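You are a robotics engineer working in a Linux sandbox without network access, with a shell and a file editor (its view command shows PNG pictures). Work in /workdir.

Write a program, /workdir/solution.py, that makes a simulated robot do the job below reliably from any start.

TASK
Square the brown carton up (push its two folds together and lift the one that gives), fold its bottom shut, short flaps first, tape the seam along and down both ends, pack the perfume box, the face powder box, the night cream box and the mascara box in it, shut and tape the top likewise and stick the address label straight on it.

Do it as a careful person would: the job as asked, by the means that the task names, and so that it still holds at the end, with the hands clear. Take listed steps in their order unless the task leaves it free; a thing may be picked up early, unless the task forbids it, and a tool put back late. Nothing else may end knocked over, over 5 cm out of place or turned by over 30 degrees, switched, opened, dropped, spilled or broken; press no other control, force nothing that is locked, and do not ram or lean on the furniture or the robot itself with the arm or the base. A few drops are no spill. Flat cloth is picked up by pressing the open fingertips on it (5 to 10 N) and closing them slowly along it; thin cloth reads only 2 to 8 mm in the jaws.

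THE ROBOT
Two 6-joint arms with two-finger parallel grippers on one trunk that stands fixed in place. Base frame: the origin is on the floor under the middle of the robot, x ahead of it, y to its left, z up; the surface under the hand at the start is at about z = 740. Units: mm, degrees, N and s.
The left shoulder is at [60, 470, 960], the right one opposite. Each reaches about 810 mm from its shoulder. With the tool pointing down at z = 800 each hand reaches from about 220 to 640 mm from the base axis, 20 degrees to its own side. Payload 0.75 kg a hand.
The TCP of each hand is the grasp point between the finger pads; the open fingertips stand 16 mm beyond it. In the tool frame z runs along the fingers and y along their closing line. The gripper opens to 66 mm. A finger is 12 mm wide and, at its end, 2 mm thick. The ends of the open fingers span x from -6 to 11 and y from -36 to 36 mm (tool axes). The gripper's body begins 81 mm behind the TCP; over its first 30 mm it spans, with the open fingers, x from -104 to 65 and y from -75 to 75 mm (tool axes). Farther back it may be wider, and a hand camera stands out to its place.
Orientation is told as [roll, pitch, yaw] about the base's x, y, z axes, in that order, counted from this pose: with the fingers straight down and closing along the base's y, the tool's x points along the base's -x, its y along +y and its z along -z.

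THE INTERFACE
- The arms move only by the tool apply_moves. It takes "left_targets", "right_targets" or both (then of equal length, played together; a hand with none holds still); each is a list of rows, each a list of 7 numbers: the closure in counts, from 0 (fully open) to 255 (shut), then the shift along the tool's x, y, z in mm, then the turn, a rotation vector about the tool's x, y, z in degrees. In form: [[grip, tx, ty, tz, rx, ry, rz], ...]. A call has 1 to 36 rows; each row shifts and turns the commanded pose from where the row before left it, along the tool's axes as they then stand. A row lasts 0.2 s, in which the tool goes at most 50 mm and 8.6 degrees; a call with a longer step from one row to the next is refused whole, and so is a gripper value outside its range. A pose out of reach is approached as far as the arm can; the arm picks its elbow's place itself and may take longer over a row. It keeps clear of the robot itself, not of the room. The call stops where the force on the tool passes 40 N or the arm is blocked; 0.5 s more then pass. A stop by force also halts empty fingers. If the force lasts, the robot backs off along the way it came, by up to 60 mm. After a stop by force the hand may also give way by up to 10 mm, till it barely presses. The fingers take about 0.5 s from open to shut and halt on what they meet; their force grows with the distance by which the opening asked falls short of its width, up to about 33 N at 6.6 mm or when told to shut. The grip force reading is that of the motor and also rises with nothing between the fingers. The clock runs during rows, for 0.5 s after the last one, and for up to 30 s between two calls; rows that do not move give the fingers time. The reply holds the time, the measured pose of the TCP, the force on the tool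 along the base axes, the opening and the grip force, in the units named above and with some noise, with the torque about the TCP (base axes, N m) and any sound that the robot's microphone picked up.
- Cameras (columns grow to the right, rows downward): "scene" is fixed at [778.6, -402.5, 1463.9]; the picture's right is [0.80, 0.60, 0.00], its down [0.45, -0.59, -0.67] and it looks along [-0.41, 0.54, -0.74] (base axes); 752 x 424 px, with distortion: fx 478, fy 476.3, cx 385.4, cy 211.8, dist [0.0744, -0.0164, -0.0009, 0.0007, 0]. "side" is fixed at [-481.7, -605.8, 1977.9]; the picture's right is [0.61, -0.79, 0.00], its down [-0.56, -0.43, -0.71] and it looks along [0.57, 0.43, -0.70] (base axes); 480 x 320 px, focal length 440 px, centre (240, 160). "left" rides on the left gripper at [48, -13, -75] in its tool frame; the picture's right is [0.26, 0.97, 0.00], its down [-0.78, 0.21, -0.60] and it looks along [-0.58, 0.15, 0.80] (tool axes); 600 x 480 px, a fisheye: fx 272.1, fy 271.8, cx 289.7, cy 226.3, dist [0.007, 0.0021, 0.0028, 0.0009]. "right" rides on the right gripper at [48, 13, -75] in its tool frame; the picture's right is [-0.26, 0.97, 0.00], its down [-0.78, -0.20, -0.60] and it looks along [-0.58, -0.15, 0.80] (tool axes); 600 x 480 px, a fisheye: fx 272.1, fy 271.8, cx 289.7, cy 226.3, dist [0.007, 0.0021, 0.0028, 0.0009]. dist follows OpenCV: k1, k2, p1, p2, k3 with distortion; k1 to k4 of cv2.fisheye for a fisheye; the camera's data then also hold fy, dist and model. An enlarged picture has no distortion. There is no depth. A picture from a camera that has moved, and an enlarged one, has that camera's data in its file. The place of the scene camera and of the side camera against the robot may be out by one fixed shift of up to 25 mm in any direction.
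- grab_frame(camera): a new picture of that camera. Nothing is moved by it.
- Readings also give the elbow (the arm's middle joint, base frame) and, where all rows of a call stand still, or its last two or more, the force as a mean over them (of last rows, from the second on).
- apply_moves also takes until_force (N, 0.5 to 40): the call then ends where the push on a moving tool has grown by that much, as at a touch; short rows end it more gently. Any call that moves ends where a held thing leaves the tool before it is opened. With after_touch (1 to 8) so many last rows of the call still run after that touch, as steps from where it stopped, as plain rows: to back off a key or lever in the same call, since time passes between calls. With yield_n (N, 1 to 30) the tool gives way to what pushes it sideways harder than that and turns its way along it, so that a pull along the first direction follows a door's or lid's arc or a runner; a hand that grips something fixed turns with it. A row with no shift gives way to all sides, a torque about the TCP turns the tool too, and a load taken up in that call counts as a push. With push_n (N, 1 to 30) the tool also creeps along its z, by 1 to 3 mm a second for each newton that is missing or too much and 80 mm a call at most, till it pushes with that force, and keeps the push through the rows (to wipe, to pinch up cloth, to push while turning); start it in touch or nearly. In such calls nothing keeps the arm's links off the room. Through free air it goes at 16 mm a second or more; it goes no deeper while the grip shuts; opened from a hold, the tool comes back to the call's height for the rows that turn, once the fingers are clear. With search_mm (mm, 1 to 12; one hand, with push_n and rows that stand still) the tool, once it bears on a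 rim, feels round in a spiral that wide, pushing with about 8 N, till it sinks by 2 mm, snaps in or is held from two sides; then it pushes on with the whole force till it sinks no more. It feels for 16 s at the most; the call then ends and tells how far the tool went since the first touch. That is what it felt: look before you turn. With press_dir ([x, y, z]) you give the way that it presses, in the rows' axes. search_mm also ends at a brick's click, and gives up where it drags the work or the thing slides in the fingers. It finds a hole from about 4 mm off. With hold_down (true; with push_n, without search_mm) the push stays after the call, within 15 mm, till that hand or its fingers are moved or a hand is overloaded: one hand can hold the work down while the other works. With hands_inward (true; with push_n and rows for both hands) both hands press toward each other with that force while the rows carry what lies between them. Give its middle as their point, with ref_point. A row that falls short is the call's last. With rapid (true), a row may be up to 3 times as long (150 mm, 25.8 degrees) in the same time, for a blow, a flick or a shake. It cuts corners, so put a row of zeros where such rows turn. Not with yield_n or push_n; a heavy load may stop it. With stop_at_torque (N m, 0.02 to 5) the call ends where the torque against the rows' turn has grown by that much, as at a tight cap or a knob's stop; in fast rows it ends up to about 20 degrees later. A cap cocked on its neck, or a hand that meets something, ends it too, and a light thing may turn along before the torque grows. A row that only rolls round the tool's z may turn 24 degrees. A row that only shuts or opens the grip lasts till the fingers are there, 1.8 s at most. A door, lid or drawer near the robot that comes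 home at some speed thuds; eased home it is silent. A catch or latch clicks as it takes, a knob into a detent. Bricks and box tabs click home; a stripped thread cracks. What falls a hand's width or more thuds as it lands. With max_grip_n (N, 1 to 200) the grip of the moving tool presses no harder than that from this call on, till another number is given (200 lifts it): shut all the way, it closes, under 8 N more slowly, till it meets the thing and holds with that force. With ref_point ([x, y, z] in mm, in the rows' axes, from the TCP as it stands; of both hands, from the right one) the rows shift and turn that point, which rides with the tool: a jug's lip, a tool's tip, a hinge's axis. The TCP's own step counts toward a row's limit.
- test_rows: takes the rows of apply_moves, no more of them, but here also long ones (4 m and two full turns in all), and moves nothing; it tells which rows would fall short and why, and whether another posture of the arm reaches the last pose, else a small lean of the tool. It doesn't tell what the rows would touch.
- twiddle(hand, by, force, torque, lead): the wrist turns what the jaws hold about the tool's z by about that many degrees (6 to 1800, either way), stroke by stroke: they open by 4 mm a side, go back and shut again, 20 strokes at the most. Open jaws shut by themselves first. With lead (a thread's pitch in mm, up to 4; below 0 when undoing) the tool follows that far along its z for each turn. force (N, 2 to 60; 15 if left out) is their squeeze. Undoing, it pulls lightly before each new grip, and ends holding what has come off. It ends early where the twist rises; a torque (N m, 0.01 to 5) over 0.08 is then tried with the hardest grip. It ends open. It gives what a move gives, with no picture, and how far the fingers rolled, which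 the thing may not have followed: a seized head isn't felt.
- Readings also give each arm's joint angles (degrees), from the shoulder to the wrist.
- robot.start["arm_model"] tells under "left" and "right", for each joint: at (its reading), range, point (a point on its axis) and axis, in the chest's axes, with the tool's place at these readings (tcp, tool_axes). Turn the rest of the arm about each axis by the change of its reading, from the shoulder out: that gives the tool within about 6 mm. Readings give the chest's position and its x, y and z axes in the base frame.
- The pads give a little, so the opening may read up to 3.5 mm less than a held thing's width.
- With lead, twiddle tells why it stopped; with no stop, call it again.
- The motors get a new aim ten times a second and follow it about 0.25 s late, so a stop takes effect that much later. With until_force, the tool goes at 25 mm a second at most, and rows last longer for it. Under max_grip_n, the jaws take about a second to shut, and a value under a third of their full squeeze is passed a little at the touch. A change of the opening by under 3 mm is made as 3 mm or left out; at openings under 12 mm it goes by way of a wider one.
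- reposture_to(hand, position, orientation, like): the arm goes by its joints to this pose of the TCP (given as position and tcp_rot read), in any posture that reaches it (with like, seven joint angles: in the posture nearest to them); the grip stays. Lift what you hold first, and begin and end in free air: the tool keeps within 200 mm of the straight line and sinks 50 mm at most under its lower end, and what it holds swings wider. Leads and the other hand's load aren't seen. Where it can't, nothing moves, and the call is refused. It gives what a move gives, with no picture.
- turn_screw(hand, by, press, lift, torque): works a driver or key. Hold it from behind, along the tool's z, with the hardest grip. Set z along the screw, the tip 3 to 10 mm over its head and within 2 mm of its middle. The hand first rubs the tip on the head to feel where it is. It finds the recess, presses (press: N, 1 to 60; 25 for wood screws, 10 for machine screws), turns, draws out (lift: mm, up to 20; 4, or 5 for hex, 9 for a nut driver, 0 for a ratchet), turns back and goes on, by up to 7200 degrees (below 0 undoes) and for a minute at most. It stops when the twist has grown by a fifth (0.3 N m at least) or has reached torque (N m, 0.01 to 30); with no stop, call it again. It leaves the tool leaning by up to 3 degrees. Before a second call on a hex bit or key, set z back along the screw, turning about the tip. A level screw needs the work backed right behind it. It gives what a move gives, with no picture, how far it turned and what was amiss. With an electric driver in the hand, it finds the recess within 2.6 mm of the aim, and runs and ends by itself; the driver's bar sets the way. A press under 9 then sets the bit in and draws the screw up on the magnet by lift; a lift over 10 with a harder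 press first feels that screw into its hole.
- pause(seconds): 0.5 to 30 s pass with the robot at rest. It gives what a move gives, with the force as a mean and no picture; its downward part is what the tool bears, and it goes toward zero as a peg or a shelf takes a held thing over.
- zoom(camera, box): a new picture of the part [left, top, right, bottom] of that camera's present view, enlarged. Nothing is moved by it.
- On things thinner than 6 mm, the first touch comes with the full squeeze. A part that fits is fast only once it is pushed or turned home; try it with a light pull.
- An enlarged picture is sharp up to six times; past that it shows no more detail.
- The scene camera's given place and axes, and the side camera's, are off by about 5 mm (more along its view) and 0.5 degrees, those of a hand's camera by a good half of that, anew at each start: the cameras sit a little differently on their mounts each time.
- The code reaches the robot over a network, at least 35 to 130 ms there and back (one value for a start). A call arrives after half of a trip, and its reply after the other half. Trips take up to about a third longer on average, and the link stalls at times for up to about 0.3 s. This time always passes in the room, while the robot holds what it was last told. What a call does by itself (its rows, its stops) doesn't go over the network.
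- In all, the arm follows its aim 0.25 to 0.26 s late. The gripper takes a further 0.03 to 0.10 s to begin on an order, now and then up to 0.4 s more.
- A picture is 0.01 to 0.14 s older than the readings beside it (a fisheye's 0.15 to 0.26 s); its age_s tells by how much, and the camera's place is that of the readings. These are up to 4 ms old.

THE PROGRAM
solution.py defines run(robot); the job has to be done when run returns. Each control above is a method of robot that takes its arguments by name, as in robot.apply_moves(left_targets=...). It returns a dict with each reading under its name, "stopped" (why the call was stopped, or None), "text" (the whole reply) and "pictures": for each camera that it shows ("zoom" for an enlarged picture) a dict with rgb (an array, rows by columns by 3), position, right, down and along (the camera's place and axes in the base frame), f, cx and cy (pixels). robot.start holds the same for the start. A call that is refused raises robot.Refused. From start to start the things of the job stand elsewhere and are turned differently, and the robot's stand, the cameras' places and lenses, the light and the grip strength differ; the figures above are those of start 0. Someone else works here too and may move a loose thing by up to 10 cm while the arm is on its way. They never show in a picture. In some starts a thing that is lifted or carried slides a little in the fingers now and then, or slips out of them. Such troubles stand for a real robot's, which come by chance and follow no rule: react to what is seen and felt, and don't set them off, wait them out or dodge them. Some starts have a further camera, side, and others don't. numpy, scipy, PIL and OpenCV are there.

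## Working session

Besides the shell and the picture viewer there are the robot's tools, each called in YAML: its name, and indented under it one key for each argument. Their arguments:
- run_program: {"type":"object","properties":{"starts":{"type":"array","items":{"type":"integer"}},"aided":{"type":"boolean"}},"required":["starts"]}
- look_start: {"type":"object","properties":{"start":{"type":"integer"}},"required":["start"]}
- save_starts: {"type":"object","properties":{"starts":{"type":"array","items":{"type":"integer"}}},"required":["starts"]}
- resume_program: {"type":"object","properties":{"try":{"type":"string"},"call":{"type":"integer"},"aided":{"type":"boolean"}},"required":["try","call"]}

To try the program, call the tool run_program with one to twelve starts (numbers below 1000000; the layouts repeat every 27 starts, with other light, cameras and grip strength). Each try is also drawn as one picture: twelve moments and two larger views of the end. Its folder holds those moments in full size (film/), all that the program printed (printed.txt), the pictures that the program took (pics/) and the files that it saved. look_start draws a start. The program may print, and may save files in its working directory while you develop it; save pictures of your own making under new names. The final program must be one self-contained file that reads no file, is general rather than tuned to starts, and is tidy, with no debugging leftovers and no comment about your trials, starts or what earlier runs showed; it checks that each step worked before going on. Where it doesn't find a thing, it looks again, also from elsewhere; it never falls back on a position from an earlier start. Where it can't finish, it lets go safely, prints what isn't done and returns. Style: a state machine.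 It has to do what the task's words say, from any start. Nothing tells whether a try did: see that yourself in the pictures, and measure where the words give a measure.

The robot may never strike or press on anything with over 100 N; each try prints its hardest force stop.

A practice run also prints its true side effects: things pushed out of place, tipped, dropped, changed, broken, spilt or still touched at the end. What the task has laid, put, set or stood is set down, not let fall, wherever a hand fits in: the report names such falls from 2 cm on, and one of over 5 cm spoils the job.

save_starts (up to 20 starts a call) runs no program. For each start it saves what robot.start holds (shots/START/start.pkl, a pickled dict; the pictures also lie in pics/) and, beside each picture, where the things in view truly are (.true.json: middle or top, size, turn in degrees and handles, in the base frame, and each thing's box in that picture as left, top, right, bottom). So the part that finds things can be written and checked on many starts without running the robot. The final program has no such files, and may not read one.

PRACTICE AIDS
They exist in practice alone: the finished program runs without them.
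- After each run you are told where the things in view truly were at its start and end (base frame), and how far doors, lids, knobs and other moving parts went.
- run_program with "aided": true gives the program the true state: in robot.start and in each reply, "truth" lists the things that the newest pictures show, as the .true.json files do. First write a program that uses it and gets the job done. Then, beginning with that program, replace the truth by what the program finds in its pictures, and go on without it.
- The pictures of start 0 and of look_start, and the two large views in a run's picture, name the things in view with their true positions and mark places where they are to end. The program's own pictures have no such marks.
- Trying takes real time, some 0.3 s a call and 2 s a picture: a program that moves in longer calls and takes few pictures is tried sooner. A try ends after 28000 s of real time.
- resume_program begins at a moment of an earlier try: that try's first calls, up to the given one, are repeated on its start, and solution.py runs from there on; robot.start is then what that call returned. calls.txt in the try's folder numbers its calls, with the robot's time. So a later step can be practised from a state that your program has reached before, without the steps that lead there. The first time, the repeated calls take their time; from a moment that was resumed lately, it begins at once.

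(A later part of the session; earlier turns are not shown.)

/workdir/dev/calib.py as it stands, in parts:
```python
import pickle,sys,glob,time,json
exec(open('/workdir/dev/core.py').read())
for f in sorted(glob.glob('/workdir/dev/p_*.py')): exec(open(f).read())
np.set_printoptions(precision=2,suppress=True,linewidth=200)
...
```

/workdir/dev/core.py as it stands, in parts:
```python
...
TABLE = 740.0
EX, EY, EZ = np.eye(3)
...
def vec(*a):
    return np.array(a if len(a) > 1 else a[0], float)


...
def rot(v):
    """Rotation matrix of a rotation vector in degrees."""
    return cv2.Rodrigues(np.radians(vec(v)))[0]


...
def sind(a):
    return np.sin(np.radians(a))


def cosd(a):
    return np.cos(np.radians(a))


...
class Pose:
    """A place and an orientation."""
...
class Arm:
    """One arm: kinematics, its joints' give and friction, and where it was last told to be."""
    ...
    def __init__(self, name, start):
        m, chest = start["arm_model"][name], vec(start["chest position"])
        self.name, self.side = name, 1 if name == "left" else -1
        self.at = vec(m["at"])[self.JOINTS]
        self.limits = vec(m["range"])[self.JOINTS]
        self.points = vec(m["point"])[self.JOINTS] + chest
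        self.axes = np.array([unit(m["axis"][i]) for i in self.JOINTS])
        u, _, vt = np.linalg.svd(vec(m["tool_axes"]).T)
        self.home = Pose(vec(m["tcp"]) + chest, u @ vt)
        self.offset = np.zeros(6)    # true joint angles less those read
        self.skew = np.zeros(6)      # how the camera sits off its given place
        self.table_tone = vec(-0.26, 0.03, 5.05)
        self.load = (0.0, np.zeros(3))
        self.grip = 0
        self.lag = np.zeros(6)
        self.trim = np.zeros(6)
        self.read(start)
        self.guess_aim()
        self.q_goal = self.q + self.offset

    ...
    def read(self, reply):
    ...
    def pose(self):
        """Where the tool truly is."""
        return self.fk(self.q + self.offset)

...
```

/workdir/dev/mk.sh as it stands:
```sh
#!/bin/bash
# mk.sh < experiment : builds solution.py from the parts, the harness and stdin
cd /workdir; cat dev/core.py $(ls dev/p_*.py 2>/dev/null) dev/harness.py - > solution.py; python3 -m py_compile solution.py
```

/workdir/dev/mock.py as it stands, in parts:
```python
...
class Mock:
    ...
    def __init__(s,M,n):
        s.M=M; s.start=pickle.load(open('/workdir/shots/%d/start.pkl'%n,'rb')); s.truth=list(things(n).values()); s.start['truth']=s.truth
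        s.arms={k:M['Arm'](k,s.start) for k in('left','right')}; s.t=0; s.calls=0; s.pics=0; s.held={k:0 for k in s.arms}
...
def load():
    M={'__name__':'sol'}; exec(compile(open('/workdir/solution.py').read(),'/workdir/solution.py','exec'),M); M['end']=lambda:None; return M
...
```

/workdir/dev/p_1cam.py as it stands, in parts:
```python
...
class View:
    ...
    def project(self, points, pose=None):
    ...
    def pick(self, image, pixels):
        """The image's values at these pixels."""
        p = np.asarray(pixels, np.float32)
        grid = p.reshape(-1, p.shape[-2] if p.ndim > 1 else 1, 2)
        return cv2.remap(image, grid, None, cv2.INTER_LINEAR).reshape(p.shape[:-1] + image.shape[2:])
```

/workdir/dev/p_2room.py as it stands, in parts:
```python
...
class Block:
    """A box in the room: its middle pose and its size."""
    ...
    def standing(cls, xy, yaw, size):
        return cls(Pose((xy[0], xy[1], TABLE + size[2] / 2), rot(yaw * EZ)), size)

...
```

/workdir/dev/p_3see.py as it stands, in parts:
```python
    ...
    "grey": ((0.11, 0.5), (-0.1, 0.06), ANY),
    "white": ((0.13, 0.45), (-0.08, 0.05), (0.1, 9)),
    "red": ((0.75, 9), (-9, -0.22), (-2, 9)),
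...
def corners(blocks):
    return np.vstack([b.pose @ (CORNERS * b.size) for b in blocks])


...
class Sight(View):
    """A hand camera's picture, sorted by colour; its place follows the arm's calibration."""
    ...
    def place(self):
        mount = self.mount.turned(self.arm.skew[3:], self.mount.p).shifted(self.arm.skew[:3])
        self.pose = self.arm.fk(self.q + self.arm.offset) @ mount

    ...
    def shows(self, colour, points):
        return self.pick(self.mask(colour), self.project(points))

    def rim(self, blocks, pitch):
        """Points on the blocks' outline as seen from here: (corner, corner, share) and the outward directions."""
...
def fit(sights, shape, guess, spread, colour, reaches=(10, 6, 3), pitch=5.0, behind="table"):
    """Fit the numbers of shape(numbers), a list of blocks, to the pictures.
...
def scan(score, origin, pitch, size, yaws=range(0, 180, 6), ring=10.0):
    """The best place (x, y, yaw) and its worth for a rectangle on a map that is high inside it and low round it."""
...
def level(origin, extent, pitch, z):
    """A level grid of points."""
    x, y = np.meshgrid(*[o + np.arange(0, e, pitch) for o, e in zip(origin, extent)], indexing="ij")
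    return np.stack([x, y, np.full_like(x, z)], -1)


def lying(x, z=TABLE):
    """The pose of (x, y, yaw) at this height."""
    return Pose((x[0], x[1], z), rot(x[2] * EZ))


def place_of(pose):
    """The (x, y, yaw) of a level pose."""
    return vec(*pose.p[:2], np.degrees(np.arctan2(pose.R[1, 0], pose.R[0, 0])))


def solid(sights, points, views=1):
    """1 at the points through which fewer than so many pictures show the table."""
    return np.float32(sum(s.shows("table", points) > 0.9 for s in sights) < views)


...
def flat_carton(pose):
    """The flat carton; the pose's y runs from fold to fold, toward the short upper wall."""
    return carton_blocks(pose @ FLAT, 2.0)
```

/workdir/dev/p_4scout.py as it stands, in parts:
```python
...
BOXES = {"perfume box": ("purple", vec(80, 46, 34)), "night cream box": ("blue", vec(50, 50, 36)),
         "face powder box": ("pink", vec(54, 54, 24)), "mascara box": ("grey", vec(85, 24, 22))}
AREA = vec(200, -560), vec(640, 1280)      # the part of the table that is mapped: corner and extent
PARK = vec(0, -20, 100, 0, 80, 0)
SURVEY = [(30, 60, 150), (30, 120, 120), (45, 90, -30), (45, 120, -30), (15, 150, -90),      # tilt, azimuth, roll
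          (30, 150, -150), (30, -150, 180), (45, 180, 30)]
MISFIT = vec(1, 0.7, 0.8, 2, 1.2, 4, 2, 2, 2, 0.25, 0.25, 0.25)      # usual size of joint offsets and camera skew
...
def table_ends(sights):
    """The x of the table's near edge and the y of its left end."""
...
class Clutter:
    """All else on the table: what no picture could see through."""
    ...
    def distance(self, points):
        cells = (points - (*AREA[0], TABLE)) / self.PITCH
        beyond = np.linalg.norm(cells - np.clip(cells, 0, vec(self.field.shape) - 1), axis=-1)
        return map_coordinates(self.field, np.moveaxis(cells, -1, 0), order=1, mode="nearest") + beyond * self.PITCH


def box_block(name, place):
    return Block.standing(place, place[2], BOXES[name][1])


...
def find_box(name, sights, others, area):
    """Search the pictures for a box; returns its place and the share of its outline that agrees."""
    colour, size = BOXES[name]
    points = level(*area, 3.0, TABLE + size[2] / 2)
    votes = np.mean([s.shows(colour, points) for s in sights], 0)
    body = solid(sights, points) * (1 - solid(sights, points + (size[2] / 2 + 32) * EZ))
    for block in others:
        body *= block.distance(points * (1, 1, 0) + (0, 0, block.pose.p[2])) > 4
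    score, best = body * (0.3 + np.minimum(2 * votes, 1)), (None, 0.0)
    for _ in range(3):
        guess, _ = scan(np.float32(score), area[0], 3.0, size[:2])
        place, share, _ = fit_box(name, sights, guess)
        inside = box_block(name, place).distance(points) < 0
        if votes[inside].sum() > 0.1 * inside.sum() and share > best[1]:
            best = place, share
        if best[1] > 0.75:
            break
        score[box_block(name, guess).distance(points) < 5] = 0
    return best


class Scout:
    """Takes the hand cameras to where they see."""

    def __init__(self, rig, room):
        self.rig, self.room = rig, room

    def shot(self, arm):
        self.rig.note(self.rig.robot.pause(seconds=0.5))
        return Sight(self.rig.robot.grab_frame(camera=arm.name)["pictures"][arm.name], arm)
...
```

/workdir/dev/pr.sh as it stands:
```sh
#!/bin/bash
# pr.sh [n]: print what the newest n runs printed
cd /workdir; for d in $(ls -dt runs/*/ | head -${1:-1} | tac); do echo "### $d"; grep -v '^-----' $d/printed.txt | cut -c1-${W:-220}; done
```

run_program:
  starts: [22,6,18,12]
  aided: true

```text
start 22: the program ran to its end; ended at 137 s after 75 calls; force stops 0; side effects: none; picture: runs/073_start22/film.png
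truly, at the start (base frame, mm): perfume box middle [343.0, 409.0, 757.0], turned -82.0 degrees; brown carton inside top [465.0, 205.0, 813.0], turned -90.0 degrees; face powder box middle [443.0, -122.0, 752.0], turned -146.0 degrees; night cream box middle [466.0, 399.0, 758.0], turned -39.0 degrees; mascara box middle [336.0, -88.0, 751.0], turned 108.0 degrees; address label middle [542.0, -140.0, 815.0], turned -110.0 degrees; brown carton back bottom flap middle [422.0, 66.0, 751.0], turned to 0.0 degrees (shut 90.0, open 0.0); brown carton right bottom flap middle [426.0, 35.0, 744.0], turned to -0.0 degrees (shut 90.0, open 0.0); brown carton left bottom flap middle [427.0, 236.0, 748.0], turned to 0.0 degrees (shut 90.0, open 0.0); brown carton left wall middle [505.0, 235.0, 748.0], turned to 2.0 degrees (shut 90.0, open 0.0); brown carton front bottom flap middle [423.0, 205.0, 742.0], turned to 0.0 degrees (shut 90.0, open 0.0); brown carton right wall middle [503.0, 35.0, 744.0], turned to 2.0 degrees (shut 90.0, open 0.0); brown carton back wall middle [504.0, 65.0, 751.0], turned to 178.0 degrees (shut 90.0, open 0.0); brown carton left top flap middle [582.0, 235.0, 748.0], turned to 0.0 degrees (shut 90.0, open 0.0); brown carton front top flap middle [586.0, 204.0, 742.0], turned to 0.0 degrees (shut 90.0, open 0.0); red tape gun middle [445.0, 544.0, 769.0], turned 5.0 degrees
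truly, at the end (base frame, mm): perfume box middle [343.0, 409.0, 757.0], turned -82.0 degrees; brown carton inside top [465.0, 205.0, 813.0], turned -90.0 degrees; face powder box middle [443.0, -122.0, 752.0], turned -146.0 degrees; night cream box middle [466.0, 399.0, 758.0], turned -39.0 degrees; mascara box middle [336.0, -88.0, 751.0], turned 108.0 degrees; address label middle [542.0, -140.0, 815.0], turned -110.0 degrees; hook rack sign middle [395.0, -525.0, 766.0], turned -90.0 degrees; red tape gun middle [445.0, 544.0, 769.0], turned 5.0 degrees; notched bar middle [330.0, -525.0, 749.0], turned -90.0 degrees; purple sponge pack middle [355.0, -310.0, 785.0], turned -90.0 degrees; pink sponge pack middle [455.0, -310.0, 785.0], turned -90.0 degrees; hook rack base middle [515.0, -525.0, 751.0], turned -90.0 degrees; orange sponge pack middle [555.0, -310.0, 785.0], turned -90.0 degrees; saddle hook middle [406.0, -725.0, 771.0], turned -90.0 degrees
truly, parts that move: brown carton back bottom flap turns from 90 (shut) to 0 (open) degrees: 0 at the start, 0 to 0 on the way, 0 at the end; brown carton right bottom flap turns from 90 (shut) to 0 (open) degrees: -0 at the start, -0 to -0 on the way, -0 at the end; brown carton left bottom flap turns from 90 (shut) to 0 (open) degrees: 0 at the start, 0 to 0 on the way, 0 at the end; brown carton left wall turns from 90 (shut) to 0 (open) degrees: 2 at the start, 2 to 2 on the way, 2 at the end; brown carton front bottom flap turns from 90 (shut) to 0 (open) degrees: 0 at the start, 0 to 0 on the way, 0 at the end; brown carton right wall turns from 90 (shut) to 0 (open) degrees: 2 at the start, 2 to 2 on the way, 2 at the end; brown carton back wall turns from 90 (shut) to 0 (open) degrees: 178 at the start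, 178 to 178 on the way, 178 at the end; brown carton left top flap turns from 90 (shut) to 0 (open) degrees: 0 at the start, 0 to 0 on the way, 0 at the end
== survey (call 0, 0 s)
flat [508.9 131.2  -0.6] [0.9 0.9 1.  0.9 0.9 0.9 0.9 0.9 0.9 0.9 0.9 0.9 1.  1.  0.9 0.9]
perfume box [349.1 405.2   8.1] 0.9528455284552846
night cream box [472.3 395.4  51.4] 0.9845679012345679
face powder box [ 446.9 -125.    33.1] 0.8066783831282952
mascara box [341.1 -91.3  18.5] 0.7972508591065293
== end at clear (call 75, 137 s)
------------------------------------------------------------------------------------------------------------------------------------------------------------------------------------------------------------------------------------------------------------------------------------------------------------------------------------------------------------------------------------------------------------------------------------------------------------------------------------------------------------------------------------------------------------------------------------------------------------------------------------------------------------------------------------------------------------------------------------------------------------------------------------------------------------------------------------------------------------------------------------------------------------------------------------------------------------------------------------------------------------------------------------------------------------------------------------------------------------------------------------------------------------------------------------------------------------------------------------------------------------------------------------------------------------------------------------------------------------------------------------------------------------------------------------------------------------------------------------------------------------------------------------------------------------

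start 6: the program ran to its end; ended at 135 s after 73 calls; force stops 0; side effects: none; picture: runs/073_start6/film.png
truly, at the start (base frame, mm): brown carton middle [414.0, 111.0, 742.0], turned -11.0 degrees; perfume box middle [448.0, 323.0, 757.0], turned 32.0 degrees; brown carton inside top [406.0, 72.0, 813.0], turned -11.0 degrees; face powder box middle [319.0, -188.0, 752.0], turned -19.0 degrees; night cream box middle [650.0, 291.0, 758.0], turned -28.0 degrees; mascara box middle [366.0, -92.0, 751.0], turned 139.0 degrees; address label middle [512.0, -186.0, 815.0], turned -61.0 degrees; brown carton left top flap middle [400.0, 193.0, 748.0], turned to 0.0 degrees (shut 90.0, open 0.0); brown carton front top flap middle [430.0, 191.0, 742.0], turned to 0.0 degrees (shut 90.0, open 0.0); brown carton left wall middle [385.0, 117.0, 748.0], turned to 2.0 degrees (shut 90.0, open 0.0); brown carton left bottom flap middle [369.0, 41.0, 748.0], turned to 0.0 degrees (shut 90.0, open 0.0); brown carton front bottom flap middle [398.0, 31.0, 742.0], turned to 0.0 degrees (shut 90.0, open 0.0); brown carton back top flap middle [567.0, 163.0, 751.0], turned to 0.0 degrees (shut 90.0, open 0.0); brown carton back wall middle [551.0, 83.0, 751.0], turned to 178.0 degrees (shut 90.0, open 0.0); brown carton back bottom flap middle [535.0, 4.0, 751.0], turned to 0.0 degrees (shut 90.0, open 0.0); red tape gun middle [507.0, 484.0, 769.0], turned 6.0 degrees
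truly, at the end (base frame, mm): brown carton middle [414.0, 111.0, 742.0], turned -11.0 degrees; perfume box middle [448.0, 323.0, 757.0], turned 32.0 degrees; brown carton inside top [406.0, 72.0, 813.0], turned -11.0 degrees; face powder box middle [319.0, -188.0, 752.0], turned -19.0 degrees; night cream box middle [650.0, 291.0, 758.0], turned -28.0 degrees; mascara box middle [366.0, -92.0, 751.0], turned 139.0 degrees; address label middle [512.0, -186.0, 815.0], turned -61.0 degrees; purple sponge pack middle [355.0, -360.0, 785.0], turned -90.0 degrees; hook rack sign middle [395.0, -575.0, 766.0], turned -90.0 degrees; pink sponge pack middle [455.0, -360.0, 785.0], turned -90.0 degrees; red tape gun middle [507.0, 484.0, 769.0], turned 6.0 degrees; notched bar middle [330.0, -575.0, 749.0], turned -90.0 degrees; orange sponge pack middle [555.0, -360.0, 785.0], turned -90.0 degrees; hook rack base middle [515.0, -575.0, 751.0], turned -90.0 degrees
truly, parts that move: brown carton left top flap turns from 90 (shut) to 0 (open) degrees: 0 at the start, 0 to 0 on the way, 0 at the end; brown carton front top flap turns from 90 (shut) to 0 (open) degrees: 0 at the start, 0 to 0 on the way, 0 at the end; brown carton left wall turns from 90 (shut) to 0 (open) degrees: 2 at the start, 2 to 2 on the way, 2 at the end; brown carton left bottom flap turns from 90 (shut) to 0 (open) degrees: 0 at the start, 0 to 0 on the way, 0 at the end; brown carton front bottom flap turns from 90 (shut) to 0 (open) degrees: 0 at the start, 0 to 0 on the way, 0 at the end; brown carton back top flap turns from 90 (shut) to 0 (open) degrees: 0 at the start, 0 to 0 on the way, 0 at the end; brown carton back wall turns from 90 (shut) to 0 (open) degrees: 178 at the start, 178 to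 178 on the way, 178 at the end; brown carton back bottom flap turns from 90 (shut) to 0 (open) degrees: 0 at the start, 0 to 0 on the way, 0 at the end
== survey (call 0, 0 s)
flat [480.7  94.3  78.9] [0.9 1.  0.9 0.9 0.9 0.9 0.9 0.9 1.  1.  0.9 0.9 0.9 0.9 0.9 0.9]
perfume box [444.5 319.1 122.3] 0.9247943595769683
night cream box [646.8 288.9  62.4] 0.9377431906614786
face powder box [ 318.5 -192.3   71.7] 0.8249336870026526
mascara box [365.6 -95.2  49. ] 0.794251134644478
== end at clear (call 73, 135 s)
------------------------------------------------------------------------------------------------------------------------------------------------------------------------------------------------------------------------------------------------------------------------------------------------------------------------------------------------------------------------------------------------------------------------------------------------------------------------------------------------------------------------------------------------------------------------------------------------------------------------------------------------------------------------------------------------------------------------------------------------------------------------------------------------------------------------------------------------------------------------------------------------------------------------------------------------------------------------------------------------------------------------------------------------------------------------------------------------------------------------------------------------------------------------------------------------------------------------------------------------------------------------------------------------------------------------------------------------------------------------------------------------------------------------------------------------------------------------------------------------------------------------------------------------------------

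start 18: the program ran to its end; ended at 142 s after 76 calls; force stops 0; side effects: none; picture: runs/073_start18/film.png
truly, at the start (base frame, mm): brown carton middle [418.0, 142.0, 742.0], turned -79.0 degrees; perfume box middle [454.0, 373.0, 757.0], turned 66.0 degrees; brown carton inside top [379.0, 134.0, 813.0], turned -79.0 degrees; face powder box middle [382.0, -171.0, 752.0], turned 24.0 degrees; night cream box middle [571.0, 349.0, 758.0], turned 135.0 degrees; mascara box middle [516.0, -189.0, 751.0], turned 128.0 degrees; address label middle [594.0, -150.0, 815.0], turned -98.0 degrees; brown carton left wall middle [412.0, 171.0, 748.0], turned to 2.0 degrees (shut 90.0, open 0.0); brown carton left bottom flap middle [336.0, 157.0, 748.0], turned to 0.0 degrees (shut 90.0, open 0.0); saddle hook middle [456.0, -725.0, 771.0], turned -90.0 degrees; brown carton left top flap middle [488.0, 186.0, 748.0], turned to 0.0 degrees (shut 90.0, open 0.0); brown carton front bottom flap middle [338.0, 127.0, 742.0], turned to 0.0 degrees (shut 90.0, open 0.0); saddle hook middle [456.0, -770.0, 771.0], turned -90.0 degrees; hook rack sign middle [445.0, -525.0, 766.0], turned -90.0 degrees; notched bar middle [380.0, -525.0, 749.0], turned -90.0 degrees; brown carton front top flap middle [497.0, 157.0, 742.0], turned to 0.0 degrees (shut 90.0, open 0.0)
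truly, at the end (base frame, mm): brown carton middle [418.0, 142.0, 742.0], turned -79.0 degrees; perfume box middle [454.0, 373.0, 757.0], turned 66.0 degrees; brown carton inside top [379.0, 134.0, 813.0], turned -79.0 degrees; face powder box middle [382.0, -171.0, 752.0], turned 24.0 degrees; night cream box middle [571.0, 349.0, 758.0], turned 135.0 degrees; mascara box middle [516.0, -189.0, 751.0], turned 128.0 degrees; address label middle [594.0, -150.0, 815.0], turned -98.0 degrees; hook rack sign middle [445.0, -525.0, 766.0], turned -90.0 degrees; notched bar middle [380.0, -525.0, 749.0], turned -90.0 degrees; purple sponge pack middle [405.0, -310.0, 785.0], turned -90.0 degrees; pink sponge pack middle [505.0, -310.0, 785.0], turned -90.0 degrees; hook rack base middle [565.0, -525.0, 751.0], turned -90.0 degrees; red tape gun middle [579.0, 530.0, 769.0], turned -7.0 degrees; saddle hook middle [456.0, -725.0, 771.0], turned -90.0 degrees; orange sponge pack middle [605.0, -310.0, 785.0], turned -90.0 degrees
truly, parts that move: brown carton left wall turns from 90 (shut) to 0 (open) degrees: 2 at the start, 2 to 2 on the way, 2 at the end; brown carton left bottom flap turns from 90 (shut) to 0 (open) degrees: 0 at the start, 0 to 0 on the way, 0 at the end; brown carton left top flap turns from 90 (shut) to 0 (open) degrees: 0 at the start, 0 to 0 on the way, 0 at the end; brown carton front bottom flap turns from 90 (shut) to 0 (open) degrees: 0 at the start, 0 to 0 on the way, 0 at the end; brown carton front top flap turns from 90 (shut) to 0 (open) degrees: 0 at the start, 0 to 0 on the way, 0 at the end; brown carton back wall turns from 90 (shut) to 0 (open) degrees: 178 at the start, 178 to 178 on the way, 178 at the end; brown carton back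 top flap turns from 90 (shut) to 0 (open) degrees: 0 at the start, 0 to 0 on the way, 0 at the end; brown carton back bottom flap turns from 90 (shut) to 0 (open) degrees: 0 at the start, 0 to 0 on the way, 0 at the end
== survey (call 0, 0 s)
flat [422.1  75.   11. ] [0.9 0.9 0.9 0.6 0.9 0.9 0.9 0.9 0.9 0.9 0.8 0.9 0.9 0.9 0.9 0.9]
perfume box [443.6 374.7 156.5] 0.9084406294706724
night cream box [560.5 351.9  45.4] 0.9443651925820257
face powder box [ 376.2 -169.2   24. ] 0.9346210995542348
mascara box [ 509.9 -186.4   39. ] 0.8770642201834863
== end at clear (call 76, 142 s)
------------------------------------------------------------------------------------------------------------------------------------------------------------------------------------------------------------------------------------------------------------------------------------------------------------------------------------------------------------------------------------------------------------------------------------------------------------------------------------------------------------------------------------------------------------------------------------------------------------------------------------------------------------------------------------------------------------------------------------------------------------------------------------------------------------------------------------------------------------------------------------------------------------------------------------------------------------------------------------------------------------------------------------------------------------------------------------------------------------------------------------------------------------------------------------------------------------------------------------------------------------------------------------------------------------------------------------------------------------------------------------------------------------------------------------------------------------------------------------------------------------------------------------------------------------

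start 12: the program ran to its end; ended at 136 s after 75 calls; force stops 0; side effects: none; picture: runs/073_start12/film.png
truly, at the start (base frame, mm): brown carton middle [395.0, 105.0, 742.0], turned -90.0 degrees; perfume box middle [305.0, 270.0, 757.0], turned -90.0 degrees; brown carton inside top [355.0, 105.0, 813.0], turned -90.0 degrees; face powder box middle [562.0, -62.0, 752.0], turned -126.0 degrees; night cream box middle [405.0, 298.0, 758.0], turned -77.0 degrees; mascara box middle [415.0, -295.0, 751.0], turned -61.0 degrees; address label middle [513.0, -240.0, 815.0], turned -90.0 degrees; brown carton back wall middle [395.0, -35.0, 751.0], turned to 178.0 degrees (shut 90.0, open 0.0); red tape gun middle [424.0, 410.0, 769.0], turned 0.0 degrees; brown carton back bottom flap middle [314.0, -35.0, 751.0], turned to 0.0 degrees (shut 90.0, open 0.0); brown carton back top flap middle [476.0, -35.0, 751.0], turned to 0.0 degrees (shut 90.0, open 0.0); brown carton left wall middle [395.0, 135.0, 748.0], turned to 2.0 degrees (shut 90.0, open 0.0); brown carton left bottom flap middle [318.0, 135.0, 748.0], turned to 0.0 degrees (shut 90.0, open 0.0); brown carton left top flap middle [472.0, 135.0, 748.0], turned to 0.0 degrees (shut 90.0, open 0.0); label feeder middle [576.0, -240.0, 777.0], turned -90.0 degrees; brown carton front bottom flap middle [314.0, 105.0, 742.0], turned to 0.0 degrees (shut 90.0, open 0.0)
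truly, at the end (base frame, mm): brown carton middle [395.0, 105.0, 742.0], turned -90.0 degrees; perfume box middle [305.0, 270.0, 757.0], turned -90.0 degrees; brown carton inside top [355.0, 105.0, 813.0], turned -90.0 degrees; face powder box middle [562.0, -62.0, 752.0], turned -126.0 degrees; night cream box middle [405.0, 298.0, 758.0], turned -77.0 degrees; mascara box middle [415.0, -295.0, 751.0], turned -61.0 degrees; address label middle [513.0, -240.0, 815.0], turned -90.0 degrees; pink sponge pack middle [405.0, -410.0, 785.0], turned -90.0 degrees; red tape gun middle [424.0, 410.0, 769.0], turned 0.0 degrees; purple sponge pack middle [305.0, -410.0, 785.0], turned -90.0 degrees; orange sponge pack middle [505.0, -410.0, 785.0], turned -90.0 degrees; hook rack sign middle [345.0, -625.0, 766.0], turned -90.0 degrees; notched bar middle [280.0, -625.0, 749.0], turned -90.0 degrees; hook rack base middle [465.0, -625.0, 751.0], turned -90.0 degrees
truly, parts that move: brown carton back wall turns from 90 (shut) to 0 (open) degrees: 178 at the start, 178 to 178 on the way, 178 at the end; brown carton back bottom flap turns from 90 (shut) to 0 (open) degrees: 0 at the start, 0 to 0 on the way, 0 at the end; brown carton back top flap turns from 90 (shut) to 0 (open) degrees: 0 at the start, 0 to 0 on the way, 0 at the end; brown carton left wall turns from 90 (shut) to 0 (open) degrees: 2 at the start, 2 to 2 on the way, 2 at the end; brown carton left bottom flap turns from 90 (shut) to 0 (open) degrees: 0 at the start, 0 to 0 on the way, 0 at the end; brown carton left top flap turns from 90 (shut) to 0 (open) degrees: 0 at the start, 0 to 0 on the way, 0 at the end; brown carton front bottom flap turns from 90 (shut) to 0 (open) degrees: 0 at the start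, 0 to 0 on the way, 0 at the end; brown carton front top flap turns from 90 (shut) to 0 (open) degrees: 0 at the start, 0 to 0 on the way, 0 at the end
== survey (call 0, 0 s)
flat [395.7  37.3   0.2] [0.9 0.9 0.9 0.9 0.9 1.  0.9 0.8 0.9 0.9 0.9 0.9 0.9 1.  1.  0.9]
perfume box [304.8 271.5   0.4] 0.9451530612244898
night cream box [404.3 299.9  12.6] 0.9389002036659878
face powder box [562.7 -58.7  53.5] 0.9312424607961399
mascara box [ 417.2 -292.4   29.3] 0.909853249475891
== end at clear (call 75, 136 s)
------------------------------------------------------------------------------------------------------------------------------------------------------------------------------------------------------------------------------------------------------------------------------------------------------------------------------------------------------------------------------------------------------------------------------------------------------------------------------------------------------------------------------------------------------------------------------------------------------------------------------------------------------------------------------------------------------------------------------------------------------------------------------------------------------------------------------------------------------------------------------------------------------------------------------------------------------------------------------------------------------------------------------------------------------------------------------------------------------------------------------------------------------------------------------------------------------------------------------------------------------------------------------------------------------------------------------------------------------------------------------------------------------------------------------------------------------------------------------------------------------------------------------------------------------------
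```

```bash
cd /workdir
cat > dev/ol.py <<'E'
"""offline: exec this, then S,A=shots('073_start12')"""
import pickle,sys,glob,time,json
exec(open('/workdir/dev/core.py').read())
for f in sorted(glob.glob('/workdir/dev/p_*.py')): exec(open(f).read())
np.set_printoptions(precision=1,suppress=True,linewidth=200)
def shots(run,state=None,n=None):
    d=pickle.load(open('/workdir/runs/%s/shots.pkl'%run,'rb')); st=pickle.load(open('/workdir/shots/%d/start.pkl'%(int(run.split('start')[1])%27),'rb'))
    A={k:Arm(k,d['start'] if 'arm_model' in d['start'] else st) for k in('left','right')}; S=[]
    for a,o in zip(A.values(),d['offs']): a.offset,a.skew=o
    for v in d['shots']:
        if (state and v['state']!=state) or (n and v['n'] not in n): continue
        a=A[v['arm']]; a.q=v['q']; a.reading=Pose(*v['reading']); a.table_tone=v['tone']; rgb=cv2.imdecode(v['png'],1); x=Sight(dict(v['meta'],rgb=rgb),a); x.v=v; x.raw=rgb; x.T=v['truth']; x.tool=a.pose; S.append(x)
    return S,A
def alltruth(S):
    T={}
    for s in S: T.update(s.T)
    return T
def overlay(s,blocks,m=None,k=1.5):
    im=cv2.resize(s.raw[...,::-1],None,fx=k,fy=k,interpolation=cv2.INTER_CUBIC); a,b,t,_=s.rim(blocks,3); c=corners(blocks)
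    for p in s.project(c[a]+t*(c[b]-c[a])): cv2.circle(im,tuple(np.int32((p+.5)*k-.5)),1,(255,255,0),-1)
    if m is not None:
        for p in m.pixels: cv2.circle(im,tuple(np.int32((p+.5)*k-.5)),1,(0,255,0),-1)
    cv2.putText(im,str(s.v['n']),(3,14),0,.5,(0,255,255),1)
    return im
def ortho(v,F,u0,u1,v0,v1,S=3,step=20):
    u,w=np.meshgrid(np.arange(u0*S,u1*S)/S,np.arange(v1*S,v0*S,-1)/S)
    im=v.pick(v.raw,v.project(F@np.stack([u,w,0*u],-1)))[...,::-1].copy()
    for a in range(u0,u1,step): cv2.line(im,((a-u0)*S,0),((a-u0)*S,9999),(255,255,0),1); cv2.putText(im,str(a),((a-u0)*S,14),0,.35,(255,255,255))
    for a in range(v0,v1,step): cv2.line(im,(0,(v1-a)*S),(9999,(v1-a)*S),(255,255,0),1); cv2.putText(im,str(a),(4,(v1-a)*S),0,.35,(255,255,255))
    return im
def sheet(ims,cols,name='/workdir/v/a.png'):
    h,w=max(i.shape[0] for i in ims),max(i.shape[1] for i in ims); ims=[np.pad(i,((0,h-i.shape[0]),(0,w-i.shape[1]),(0,0))) for i in ims]; ims+=[0*ims[0]]*(-len(ims)%cols)
    cv2.imwrite(name,np.vstack([np.hstack(ims[i:i+cols]) for i in range(0,len(ims),cols)]))
E
cat > /tmp/g2.py <<'E'
exec(open('/workdir/dev/ol.py').read())
def disc(pose,r,h): return [Block(pose@Pose(R=rot(a*EZ)),(2*r*cosd(11.25)*1.007,2*r*sind(11.25)*1.007,h)) for a in np.arange(0,180,22.5)]
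ims=[]
for run in ('073_start12','073_start22','073_start6','073_start18'):
    S,A=shots(run); T=alltruth(S); t=T['red tape gun']; H=Pose(t['handles'][0],rot(t['yaw']*EZ))
    L=[s for s in S if s.arm.side==1]
    def shape(x):
        P=H@lying(x[:3],0); return [Block(P@Pose((x[3]/2,0,0)),(121+x[3],22+x[4],34+x[5]))]+disc(P@Pose((130+x[6],25+x[7],26+x[8])),37+x[9],.5)
    x,sh,err=fit(L,shape,np.zeros(10),(9,9,3,9,3,3,9,9,5,3),'red',(12,8,4,3),4,'not red'); print(run,x,sh,err)
    P=H@lying(x[:3],0)
    y,sh,err=fit(L,lambda y:disc(P@Pose((234+y[0],-33+y[1],y[2])),12.5+y[3],50),np.zeros(4),(9,9,5,2),'not table',(6,4,3),3); print('   roller',y,sh,err)
    if run=='073_start12':
        ims+=[overlay(s,shape(x),k=1) for s in L[:2]]
        best=sorted(S,key=lambda s:np.linalg.norm(s.pose.p-T['address label']['centre']))
        ims+=[overlay(s,[Block(lying((*T['address label']['centre'][:2],T['address label']['yaw']),815),(40,60,.2))],k=1) for s in S if s.arm.side<0][:2]
        print(T['address label'])
sheet(ims,2)
E
python3 /tmp/g2.py
```

```text
073_start12 [ 1.1  2.3  0.   7.9 -1.1 -4.6 -3.5  2.6 -0.9  1.2] 0.5716162943495401 [0.8 0.3 0.5 1.3 0.8 1.  1.  1.2 0.6 0.3]
   roller [-1.2  2.8 -1.6  1.4] 0.9329073482428115 [0.4 0.5 0.8 0.4]
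{'name': 'address label', 'centre': [513.0, -240.0, 815.0], 'size': [60.0, 40.0, 0.0], 'yaw': -90.0, 'tilt': 0, 'foot_top_z': [815.0, 816.0]}
073_start22 [ 7.9 -4.  -0.9  7.5 -3.  -4.  -2.2  2.1 -0.6  1.5] 0.6746575342465754 [0.8 0.4 0.6 1.  1.  1.3 1.  1.4 0.6 0.3]
   roller [-2.7  1.2  1.4  0.8] 0.9067357512953368 [1.3 1.4 1.4 1.1]
073_start6 [-1.  -2.4  0.3  7.5 -3.6 -3.4 -1.2  2.3 -3.3  1.5] 0.5631720430107527 [1.  0.3 0.5 1.2 0.8 1.1 1.2 1.3 0.7 0.4]
   roller [-2.8  4.1 -1.7  2.6] 0.9314079422382672 [0.7 0.8 0.9 0.8]
073_start18 [-10.4   0.4   0.5   6.9  -3.2  -3.   -3.4   2.4   0.6   1.4] 0.5092748735244519 [0.6 0.4 0.6 1.1 0.9 1.1 1.2 1.7 0.9 0.6]
   roller [-4.7  3.5  1.5  2. ] 0.9335347432024169 [0.9 0.9 0.9 0.8]
```

View /workdir/v/a.png

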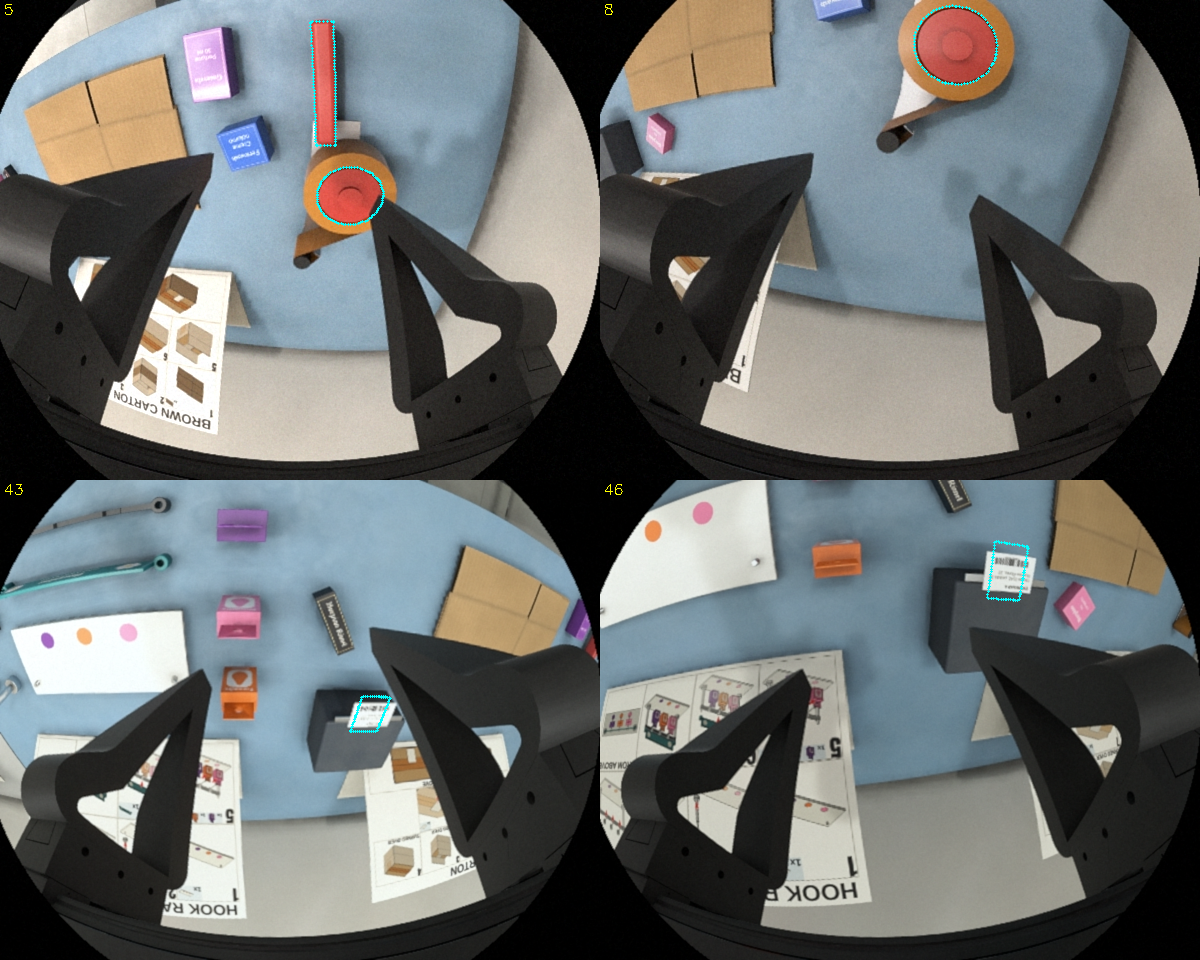

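```bash
cd /workdir && python3 - <<'E'
s=open('dev/p_4scout.py').read()
s=s.replace('''         "face powder box": ("pink", vec(54, 54, 24)), "mascara box": ("grey", vec(85, 24, 22))}
''','''         "face powder box": ("pink", vec(54, 54, 24)), "mascara box": ("grey", vec(85, 24, 22))}
SHAPES = dict(BOXES, feeder=("grey", vec(120, 118, 75)))
LABEL, LABEL_Z = vec(40, 60, 0.2), TABLE + 75.5      # its x points off the feeder
GUN_Z = TABLE + 29      # the gun's frame: at its handle, x toward the nose, z up as it lies
''')
s=s.replace("return Block.standing(place, place[2], BOXES[name][1])","return Block.standing(place, place[2], SHAPES[name][1])").replace("colour, size = BOXES[name]","colour, size = SHAPES[name]")
s=s.replace('''class Scout:''','''def fit_label(sights, guess, z=LABEL_Z, reaches=(8, 5, 3)):
    return fit(sights, lambda x: [Block(lying(x, z), LABEL)], guess, (8, 8, 10), "white", reaches, 3.0, "not white")


def find_label(sights, feeder):
    """The label that hangs over one of the feeder's edges."""
    def whiteness(place):
        points = lying(place, LABEL_Z) @ level((0, -24), (18, 49), 4.0, 0)
        return np.mean([s.shows("white", points) for s in sights])

    sides = [place_of(lying(feeder + (0, 0, turn)) @ Pose((63, 0, 0))) for turn in (0, 90, 180, 270)]
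    return fit_label(sights, max(sides, key=whiteness))[:2]


def gun_reds(pose):
    """The red parts of the tape gun: its rounded handle and the hub of its roll."""
    handle = [Block(pose @ Pose((4, 0, 0)), (128, *section)) for section in ((21.5, 23), (17, 31), (10, 34))]
    return handle + [Block(pose @ Pose((127, 27.2, 25), rot(a * EZ)), (75.6, 15, 0.5)) for a in np.arange(0, 180, 22.5)]


def gun_blocks(pose):
    return [Block(pose @ Pose((4, 0, -6)), (130, 24, 46)), Block(pose @ Pose((127, 27, 0)), (108, 108, 58)),
            Block(pose @ Pose((205, -10, 0), rot(-45 * EZ)), (100, 45, 58))]


def fit_gun(sights, guess, reaches=(10, 6, 3)):
    return fit(sights, lambda x: gun_reds(lying(x, GUN_Z)), guess, (10, 10, 6), "red", reaches, 4.0, "not red")


def find_gun(sights, area):
    """Search the pictures for the red hub, then for the handle beside it."""
    def redness(points):
        votes = vec([s.shows("red", points) for s in sights]).sum(0)
        return np.float32(votes / (votes + 0.5 + 3 * sum(s.shows("table", points) for s in sights)))

    hub, _ = scan(redness(level(*area, 4.0, GUN_Z + 25)), area[0], 4.0, (64, 64), (0,))
    places = [place_of(lying((*hub[:2], yaw)) @ Pose((-127, -27, 0))) for yaw in range(0, 360, 3)]
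    handle = level((-55, -6), (115, 13), 6.0, 5)
    return fit_gun(sights, max(places, key=lambda x: redness(lying(x, GUN_Z) @ handle).mean()))[:2]


class Scout:''')
open('dev/p_4scout.py','w').write(s)
E
cat > /tmp/g3.py <<'E'
exec(open('/workdir/dev/ol.py').read())
ims=[]
for run in ('073_start12','073_start22','073_start6','073_start18'):
    S,A=shots(run); T=alltruth(S); t=T['red tape gun']; t0=time.time()
    edge,end=table_ends(S); area=vec(edge+8,end-1080),vec(520,1070)
    x,sh=find_gun(S,area); print(run,edge,end,'gun',x,round(sh,2),t['handles'],t['yaw'])
    known=gun_blocks(lying(x,GUN_Z))
    c=(vec(T['c left wall']['centre'])+T['c right wall']['centre'])/2; d=vec(T['c left wall']['centre'])-T['c right wall']['centre']
    known+=flat_carton(lying(fit(S,lambda x:flat_carton(lying(x)),(c[0],c[1],np.degrees(np.arctan2(d[1],d[0]))-90),(9,9,3),'card',(12,4))[0]))
    for n in SHAPES:
        x,share=find_box(n,S,known,area); known.append(box_block(n,x))
    t=T.get('label feeder'); print('   feeder',x,round(share,2),t and (t['centre'],t['yaw'],t['size']))
    l,sh=find_label(S,x); t=T['address label']; print('   label',l,round(sh,2),t['centre'],t['yaw'],round(time.time()-t0))
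    c=Clutter(S,known,edge,end); im=cv2.resize(cv2.applyColorMap(np.uint8(np.clip(c.height*1.5,0,255)),cv2.COLORMAP_JET)[::-1,::-1],None,fx=4,fy=4,interpolation=0)
    for b in known: cv2.polylines(im,[cv2.convexHull(np.int32((AREA[1]-(corners([b])[:,:2]-AREA[0])-4)/2)[:,::-1].copy())],1,(255,255,255))
    ims.append(im)
sheet(ims,2)
E
python3 /tmp/g3.py
```

```text
073_start12 220.0 632.0 gun [331.4 394.9   0.3] 0.58 [[330.0, 393.0, 769.0]] 0.0
   feeder [ 594.5 -233.6  122.1] 0.24 ([576.0, -240.0, 777.0], -90.0, [120.0, 118.0, 75.0])
   label [ 515.2 -239.9 -160.2] 0.26 [513.0, -240.0, 815.0] -90.0 4
073_start22 272.0 716.0 gun [362.5 517.7   3.7] 0.61 [[354.0, 520.0, 769.0]] 5.0
   feeder [ 607.6 -186.6   28. ] 0.23 ([601.0, -161.0, 777.0], -110.0, [120.0, 118.0, 75.0])
   label [ 563.5 -125.9  112.1] 0.14 [542.0, -140.0, 815.0] -110.0 4
073_start6 264.0 676.0 gun [414.5 453.4   6. ] 0.58 [[416.0, 457.0, 769.0]] 6.0Traceback (most recent call last):
  File "/tmp/g3.py", line 8, in <module>
    c=(vec(T['c left wall']['centre'])+T['c right wall']['centre'])/2; d=vec(T['c left wall']['centre'])-T['c right wall']['centre']
                                       ~^^^^^^^^^^^^^^^^
KeyError: 'c right wall'
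```

View /workdir/v/a.png

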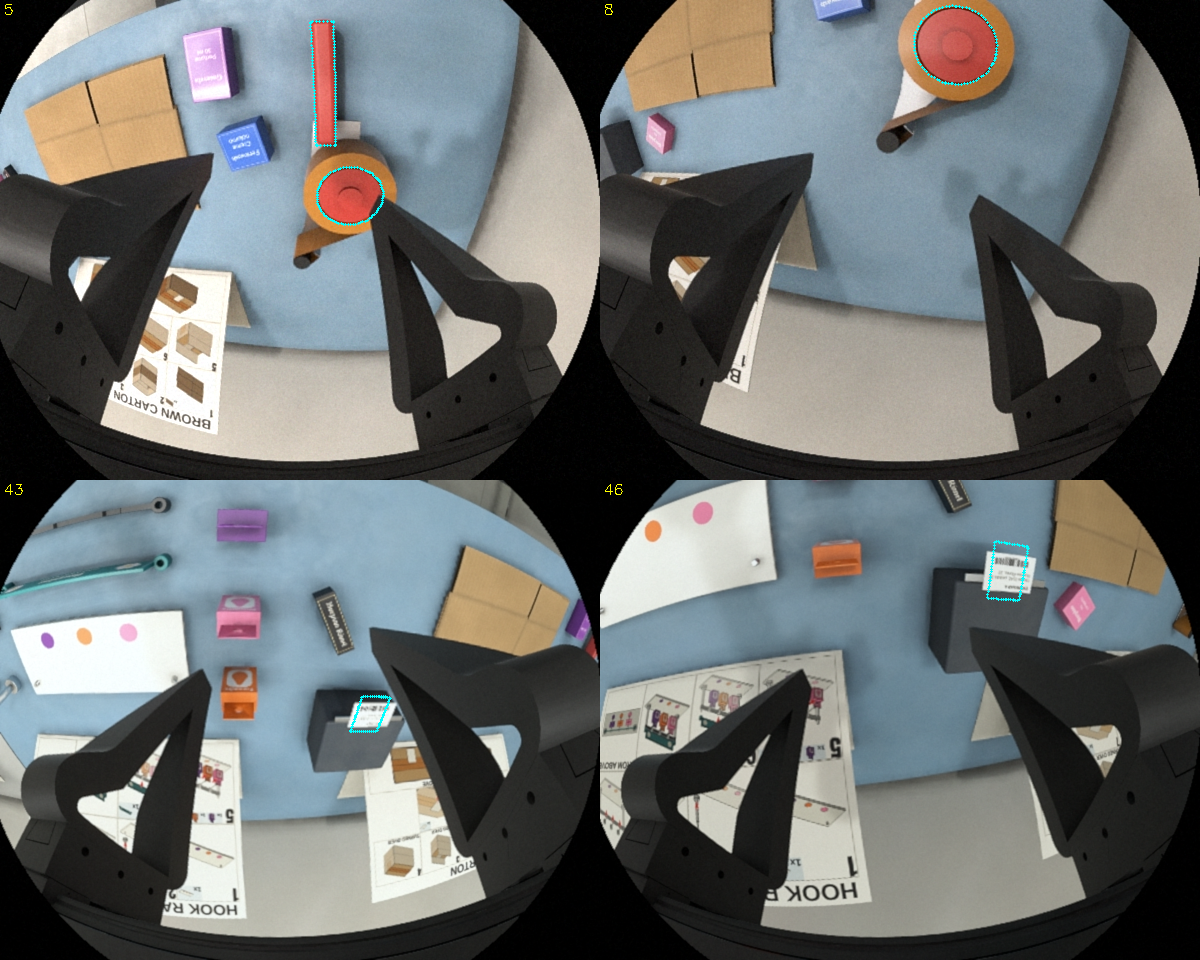

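```bash
cd /workdir && python3 - <<'E'
s=open('dev/p_4scout.py').read()
s=s.replace('''SHAPES = dict(BOXES, feeder=("grey", vec(120, 118, 75)))
''','').replace('SHAPES[','BOXES[')
a=s.index('def find_label'); b=s.index('def gun_reds')
s=s[:a]+'''def feeder_block(label):
    return Block(lying(label, TABLE + 38) @ Pose((-63, 0, 0)), (118, 120, 76))


def find_label(sights, area):
    """Search the pictures for the label that hangs over the feeder's edge."""
    points = level(*area, 3.0, LABEL_Z)
    white, dark = (np.mean([s.shows(colour, points) for s in sights], 0) for colour in ("white", "dark"))
    score = np.float32((white - 0.5 * dark) * solid(sights, points) * (1 - solid(sights, points + 45 * EZ)))
    best = None, 0.0
    for _ in range(4):
        guess, _ = scan(score, area[0], 3.0, LABEL[:2])
        score[Block(lying(guess, LABEL_Z), LABEL).distance(points) < 15] = 0
        place, share, _ = fit_label(sights, guess)
        for way in (place, place + (0, 0, 180)):
            body = feeder_block(way).pose @ level((-45, -50), (91, 101), 10.0, 10)
            if solid(sights, body, 2).mean() > 0.9 and share > best[1]:
                best = way, share
    return best


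'''+s[b:]
open('dev/p_4scout.py','w').write(s)
s=open('dev/p_3see.py').read()
s=s.replace('''    "white": (''','''    "dark": ((-0.4, 0.6), (-0.2, 0.2), (-9, -0.6)),
    "white": (''')
open('dev/p_3see.py','w').write(s)
E
cat > /tmp/g3.py <<'E'
exec(open('/workdir/dev/ol.py').read())
ims=[]
for run,c in (('073_start12',(395.7,37.3,.2)),('073_start22',(508.9,131.2,-.6)),('073_start6',(480.7,94.3,78.9)),('073_start18',(422.1,75,11))):
    S,A=shots(run); T=alltruth(S); t=T['red tape gun']; t0=time.time()
    edge,end=table_ends(S); area=vec(edge+8,end-1080),vec(520,1070)
    x,sh=find_gun(S,area); print(run,edge,end,'gun',x,round(sh,2),t['handles'],t['yaw'])
    known=gun_blocks(lying(x,GUN_Z))+flat_carton(lying(c))
    l,sh=find_label(S,area); t=T['address label']; print('   label',l,round(sh,2),t['centre'],t['yaw'],round(time.time()-t0))
    if l is not None:
        print('   ',fit(S,lambda x:[Block(lying(l,TABLE+37+x[4]/2)@Pose((-63+x[0],x[1],0)),(118+x[2],120+x[3],74+x[4]))],np.zeros(5),[15]*5,'not table',(15,8,4,3)))
        known.append(feeder_block(l))
    for n in BOXES:
        x,share=find_box(n,S,known,area); known.append(box_block(n,x))
    c=Clutter(S,known,edge,end); im=cv2.resize(cv2.applyColorMap(np.uint8(np.clip(c.height*1.5,0,255)),cv2.COLORMAP_JET)[::-1,::-1],None,fx=4,fy=4,interpolation=0)
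    for b in known: cv2.polylines(im,[cv2.convexHull(np.int32((AREA[1]-(corners([b])[:,:2]-AREA[0])-4)/2)[:,::-1].copy())],1,(255,255,255))
    ims.append(im)
sheet(ims,2)
E
python3 /tmp/g3.py
```

```text
073_start12 220.0 632.0 gun [331.4 394.9   0.3] 0.58 [[330.0, 393.0, 769.0]] 0.0
   label [ 513.2 -236.3  176.3] 0.44 [513.0, -240.0, 815.0] -90.0 2
    (array([ -5. ,  -4.3, -11.5,  -4.2,  -0.9]), np.float64(0.8036529680365296), array([0.4, 0.3, 0.8, 0.7, 0.5]))
073_start22 272.0 716.0 gun [362.5 517.7   3.7] 0.61 [[354.0, 520.0, 769.0]] 5.0
   label [ 544.2 -142.3  158.8] 0.47 [542.0, -140.0, 815.0] -110.0 2
    (array([ -4.9,  -1.3, -12.9,  -1.4,  -1.3]), np.float64(0.8216216216216217), array([0.4, 0.3, 0.8, 0.7, 0.5]))
073_start6 264.0 676.0 gun [414.5 453.4   6. ] 0.58 [[416.0, 457.0, 769.0]] 6.0
   label [ 511.7 -189.3  209. ] 0.48 [512.0, -186.0, 815.0] -61.0 2
    (array([-3.8, -1.3, -9. , -5.1,  0.8]), np.float64(0.9229857819905213), array([0.2, 0.3, 0.4, 0.7, 0.4]))
073_start18 304.0 716.0 gun [473.8 525.4  -6.6] 0.48 [[484.0, 523.0, 769.0]] -7.0
   label [ 586.2 -146.1  173.1] 0.58 [594.0, -150.0, 815.0] -98.0 2
    (array([ -4.4,   0.9, -12.4,  -2. ,  -0.6]), np.float64(0.9212121212121213), array([0.3, 0.2, 0.7, 0.5, 0.4]))
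```

```bash
cd /workdir && sed -i 's/return Block(lying(label, TABLE + 38) @ Pose((-63, 0, 0)), (118, 120, 76))/return Block(lying(label, TABLE + 38) @ Pose((-66, 0, 0)), (110, 120, 76))/; s/level((-45, -50), (91, 101), 10.0, 10)/level((-40, -45), (81, 91), 10.0, 10)/' dev/p_4scout.py && sed -i "/print('   ',fit/d" /tmp/g3.py && python3 /tmp/g3.py
```

```text
073_start12 220.0 632.0 gun [331.4 394.9   0.3] 0.58 [[330.0, 393.0, 769.0]] 0.0
   label [ 513.2 -236.3  176.3] 0.44 [513.0, -240.0, 815.0] -90.0 2
073_start22 272.0 716.0 gun [362.5 517.7   3.7] 0.61 [[354.0, 520.0, 769.0]] 5.0
   label [ 544.2 -142.3  158.8] 0.47 [542.0, -140.0, 815.0] -110.0 2
073_start6 264.0 676.0 gun [414.5 453.4   6. ] 0.58 [[416.0, 457.0, 769.0]] 6.0
   label [ 511.7 -189.3  209. ] 0.48 [512.0, -186.0, 815.0] -61.0 2
073_start18 304.0 716.0 gun [473.8 525.4  -6.6] 0.48 [[484.0, 523.0, 769.0]] -7.0
   label [ 586.2 -146.1  173.1] 0.58 [594.0, -150.0, 815.0] -98.0 2
```

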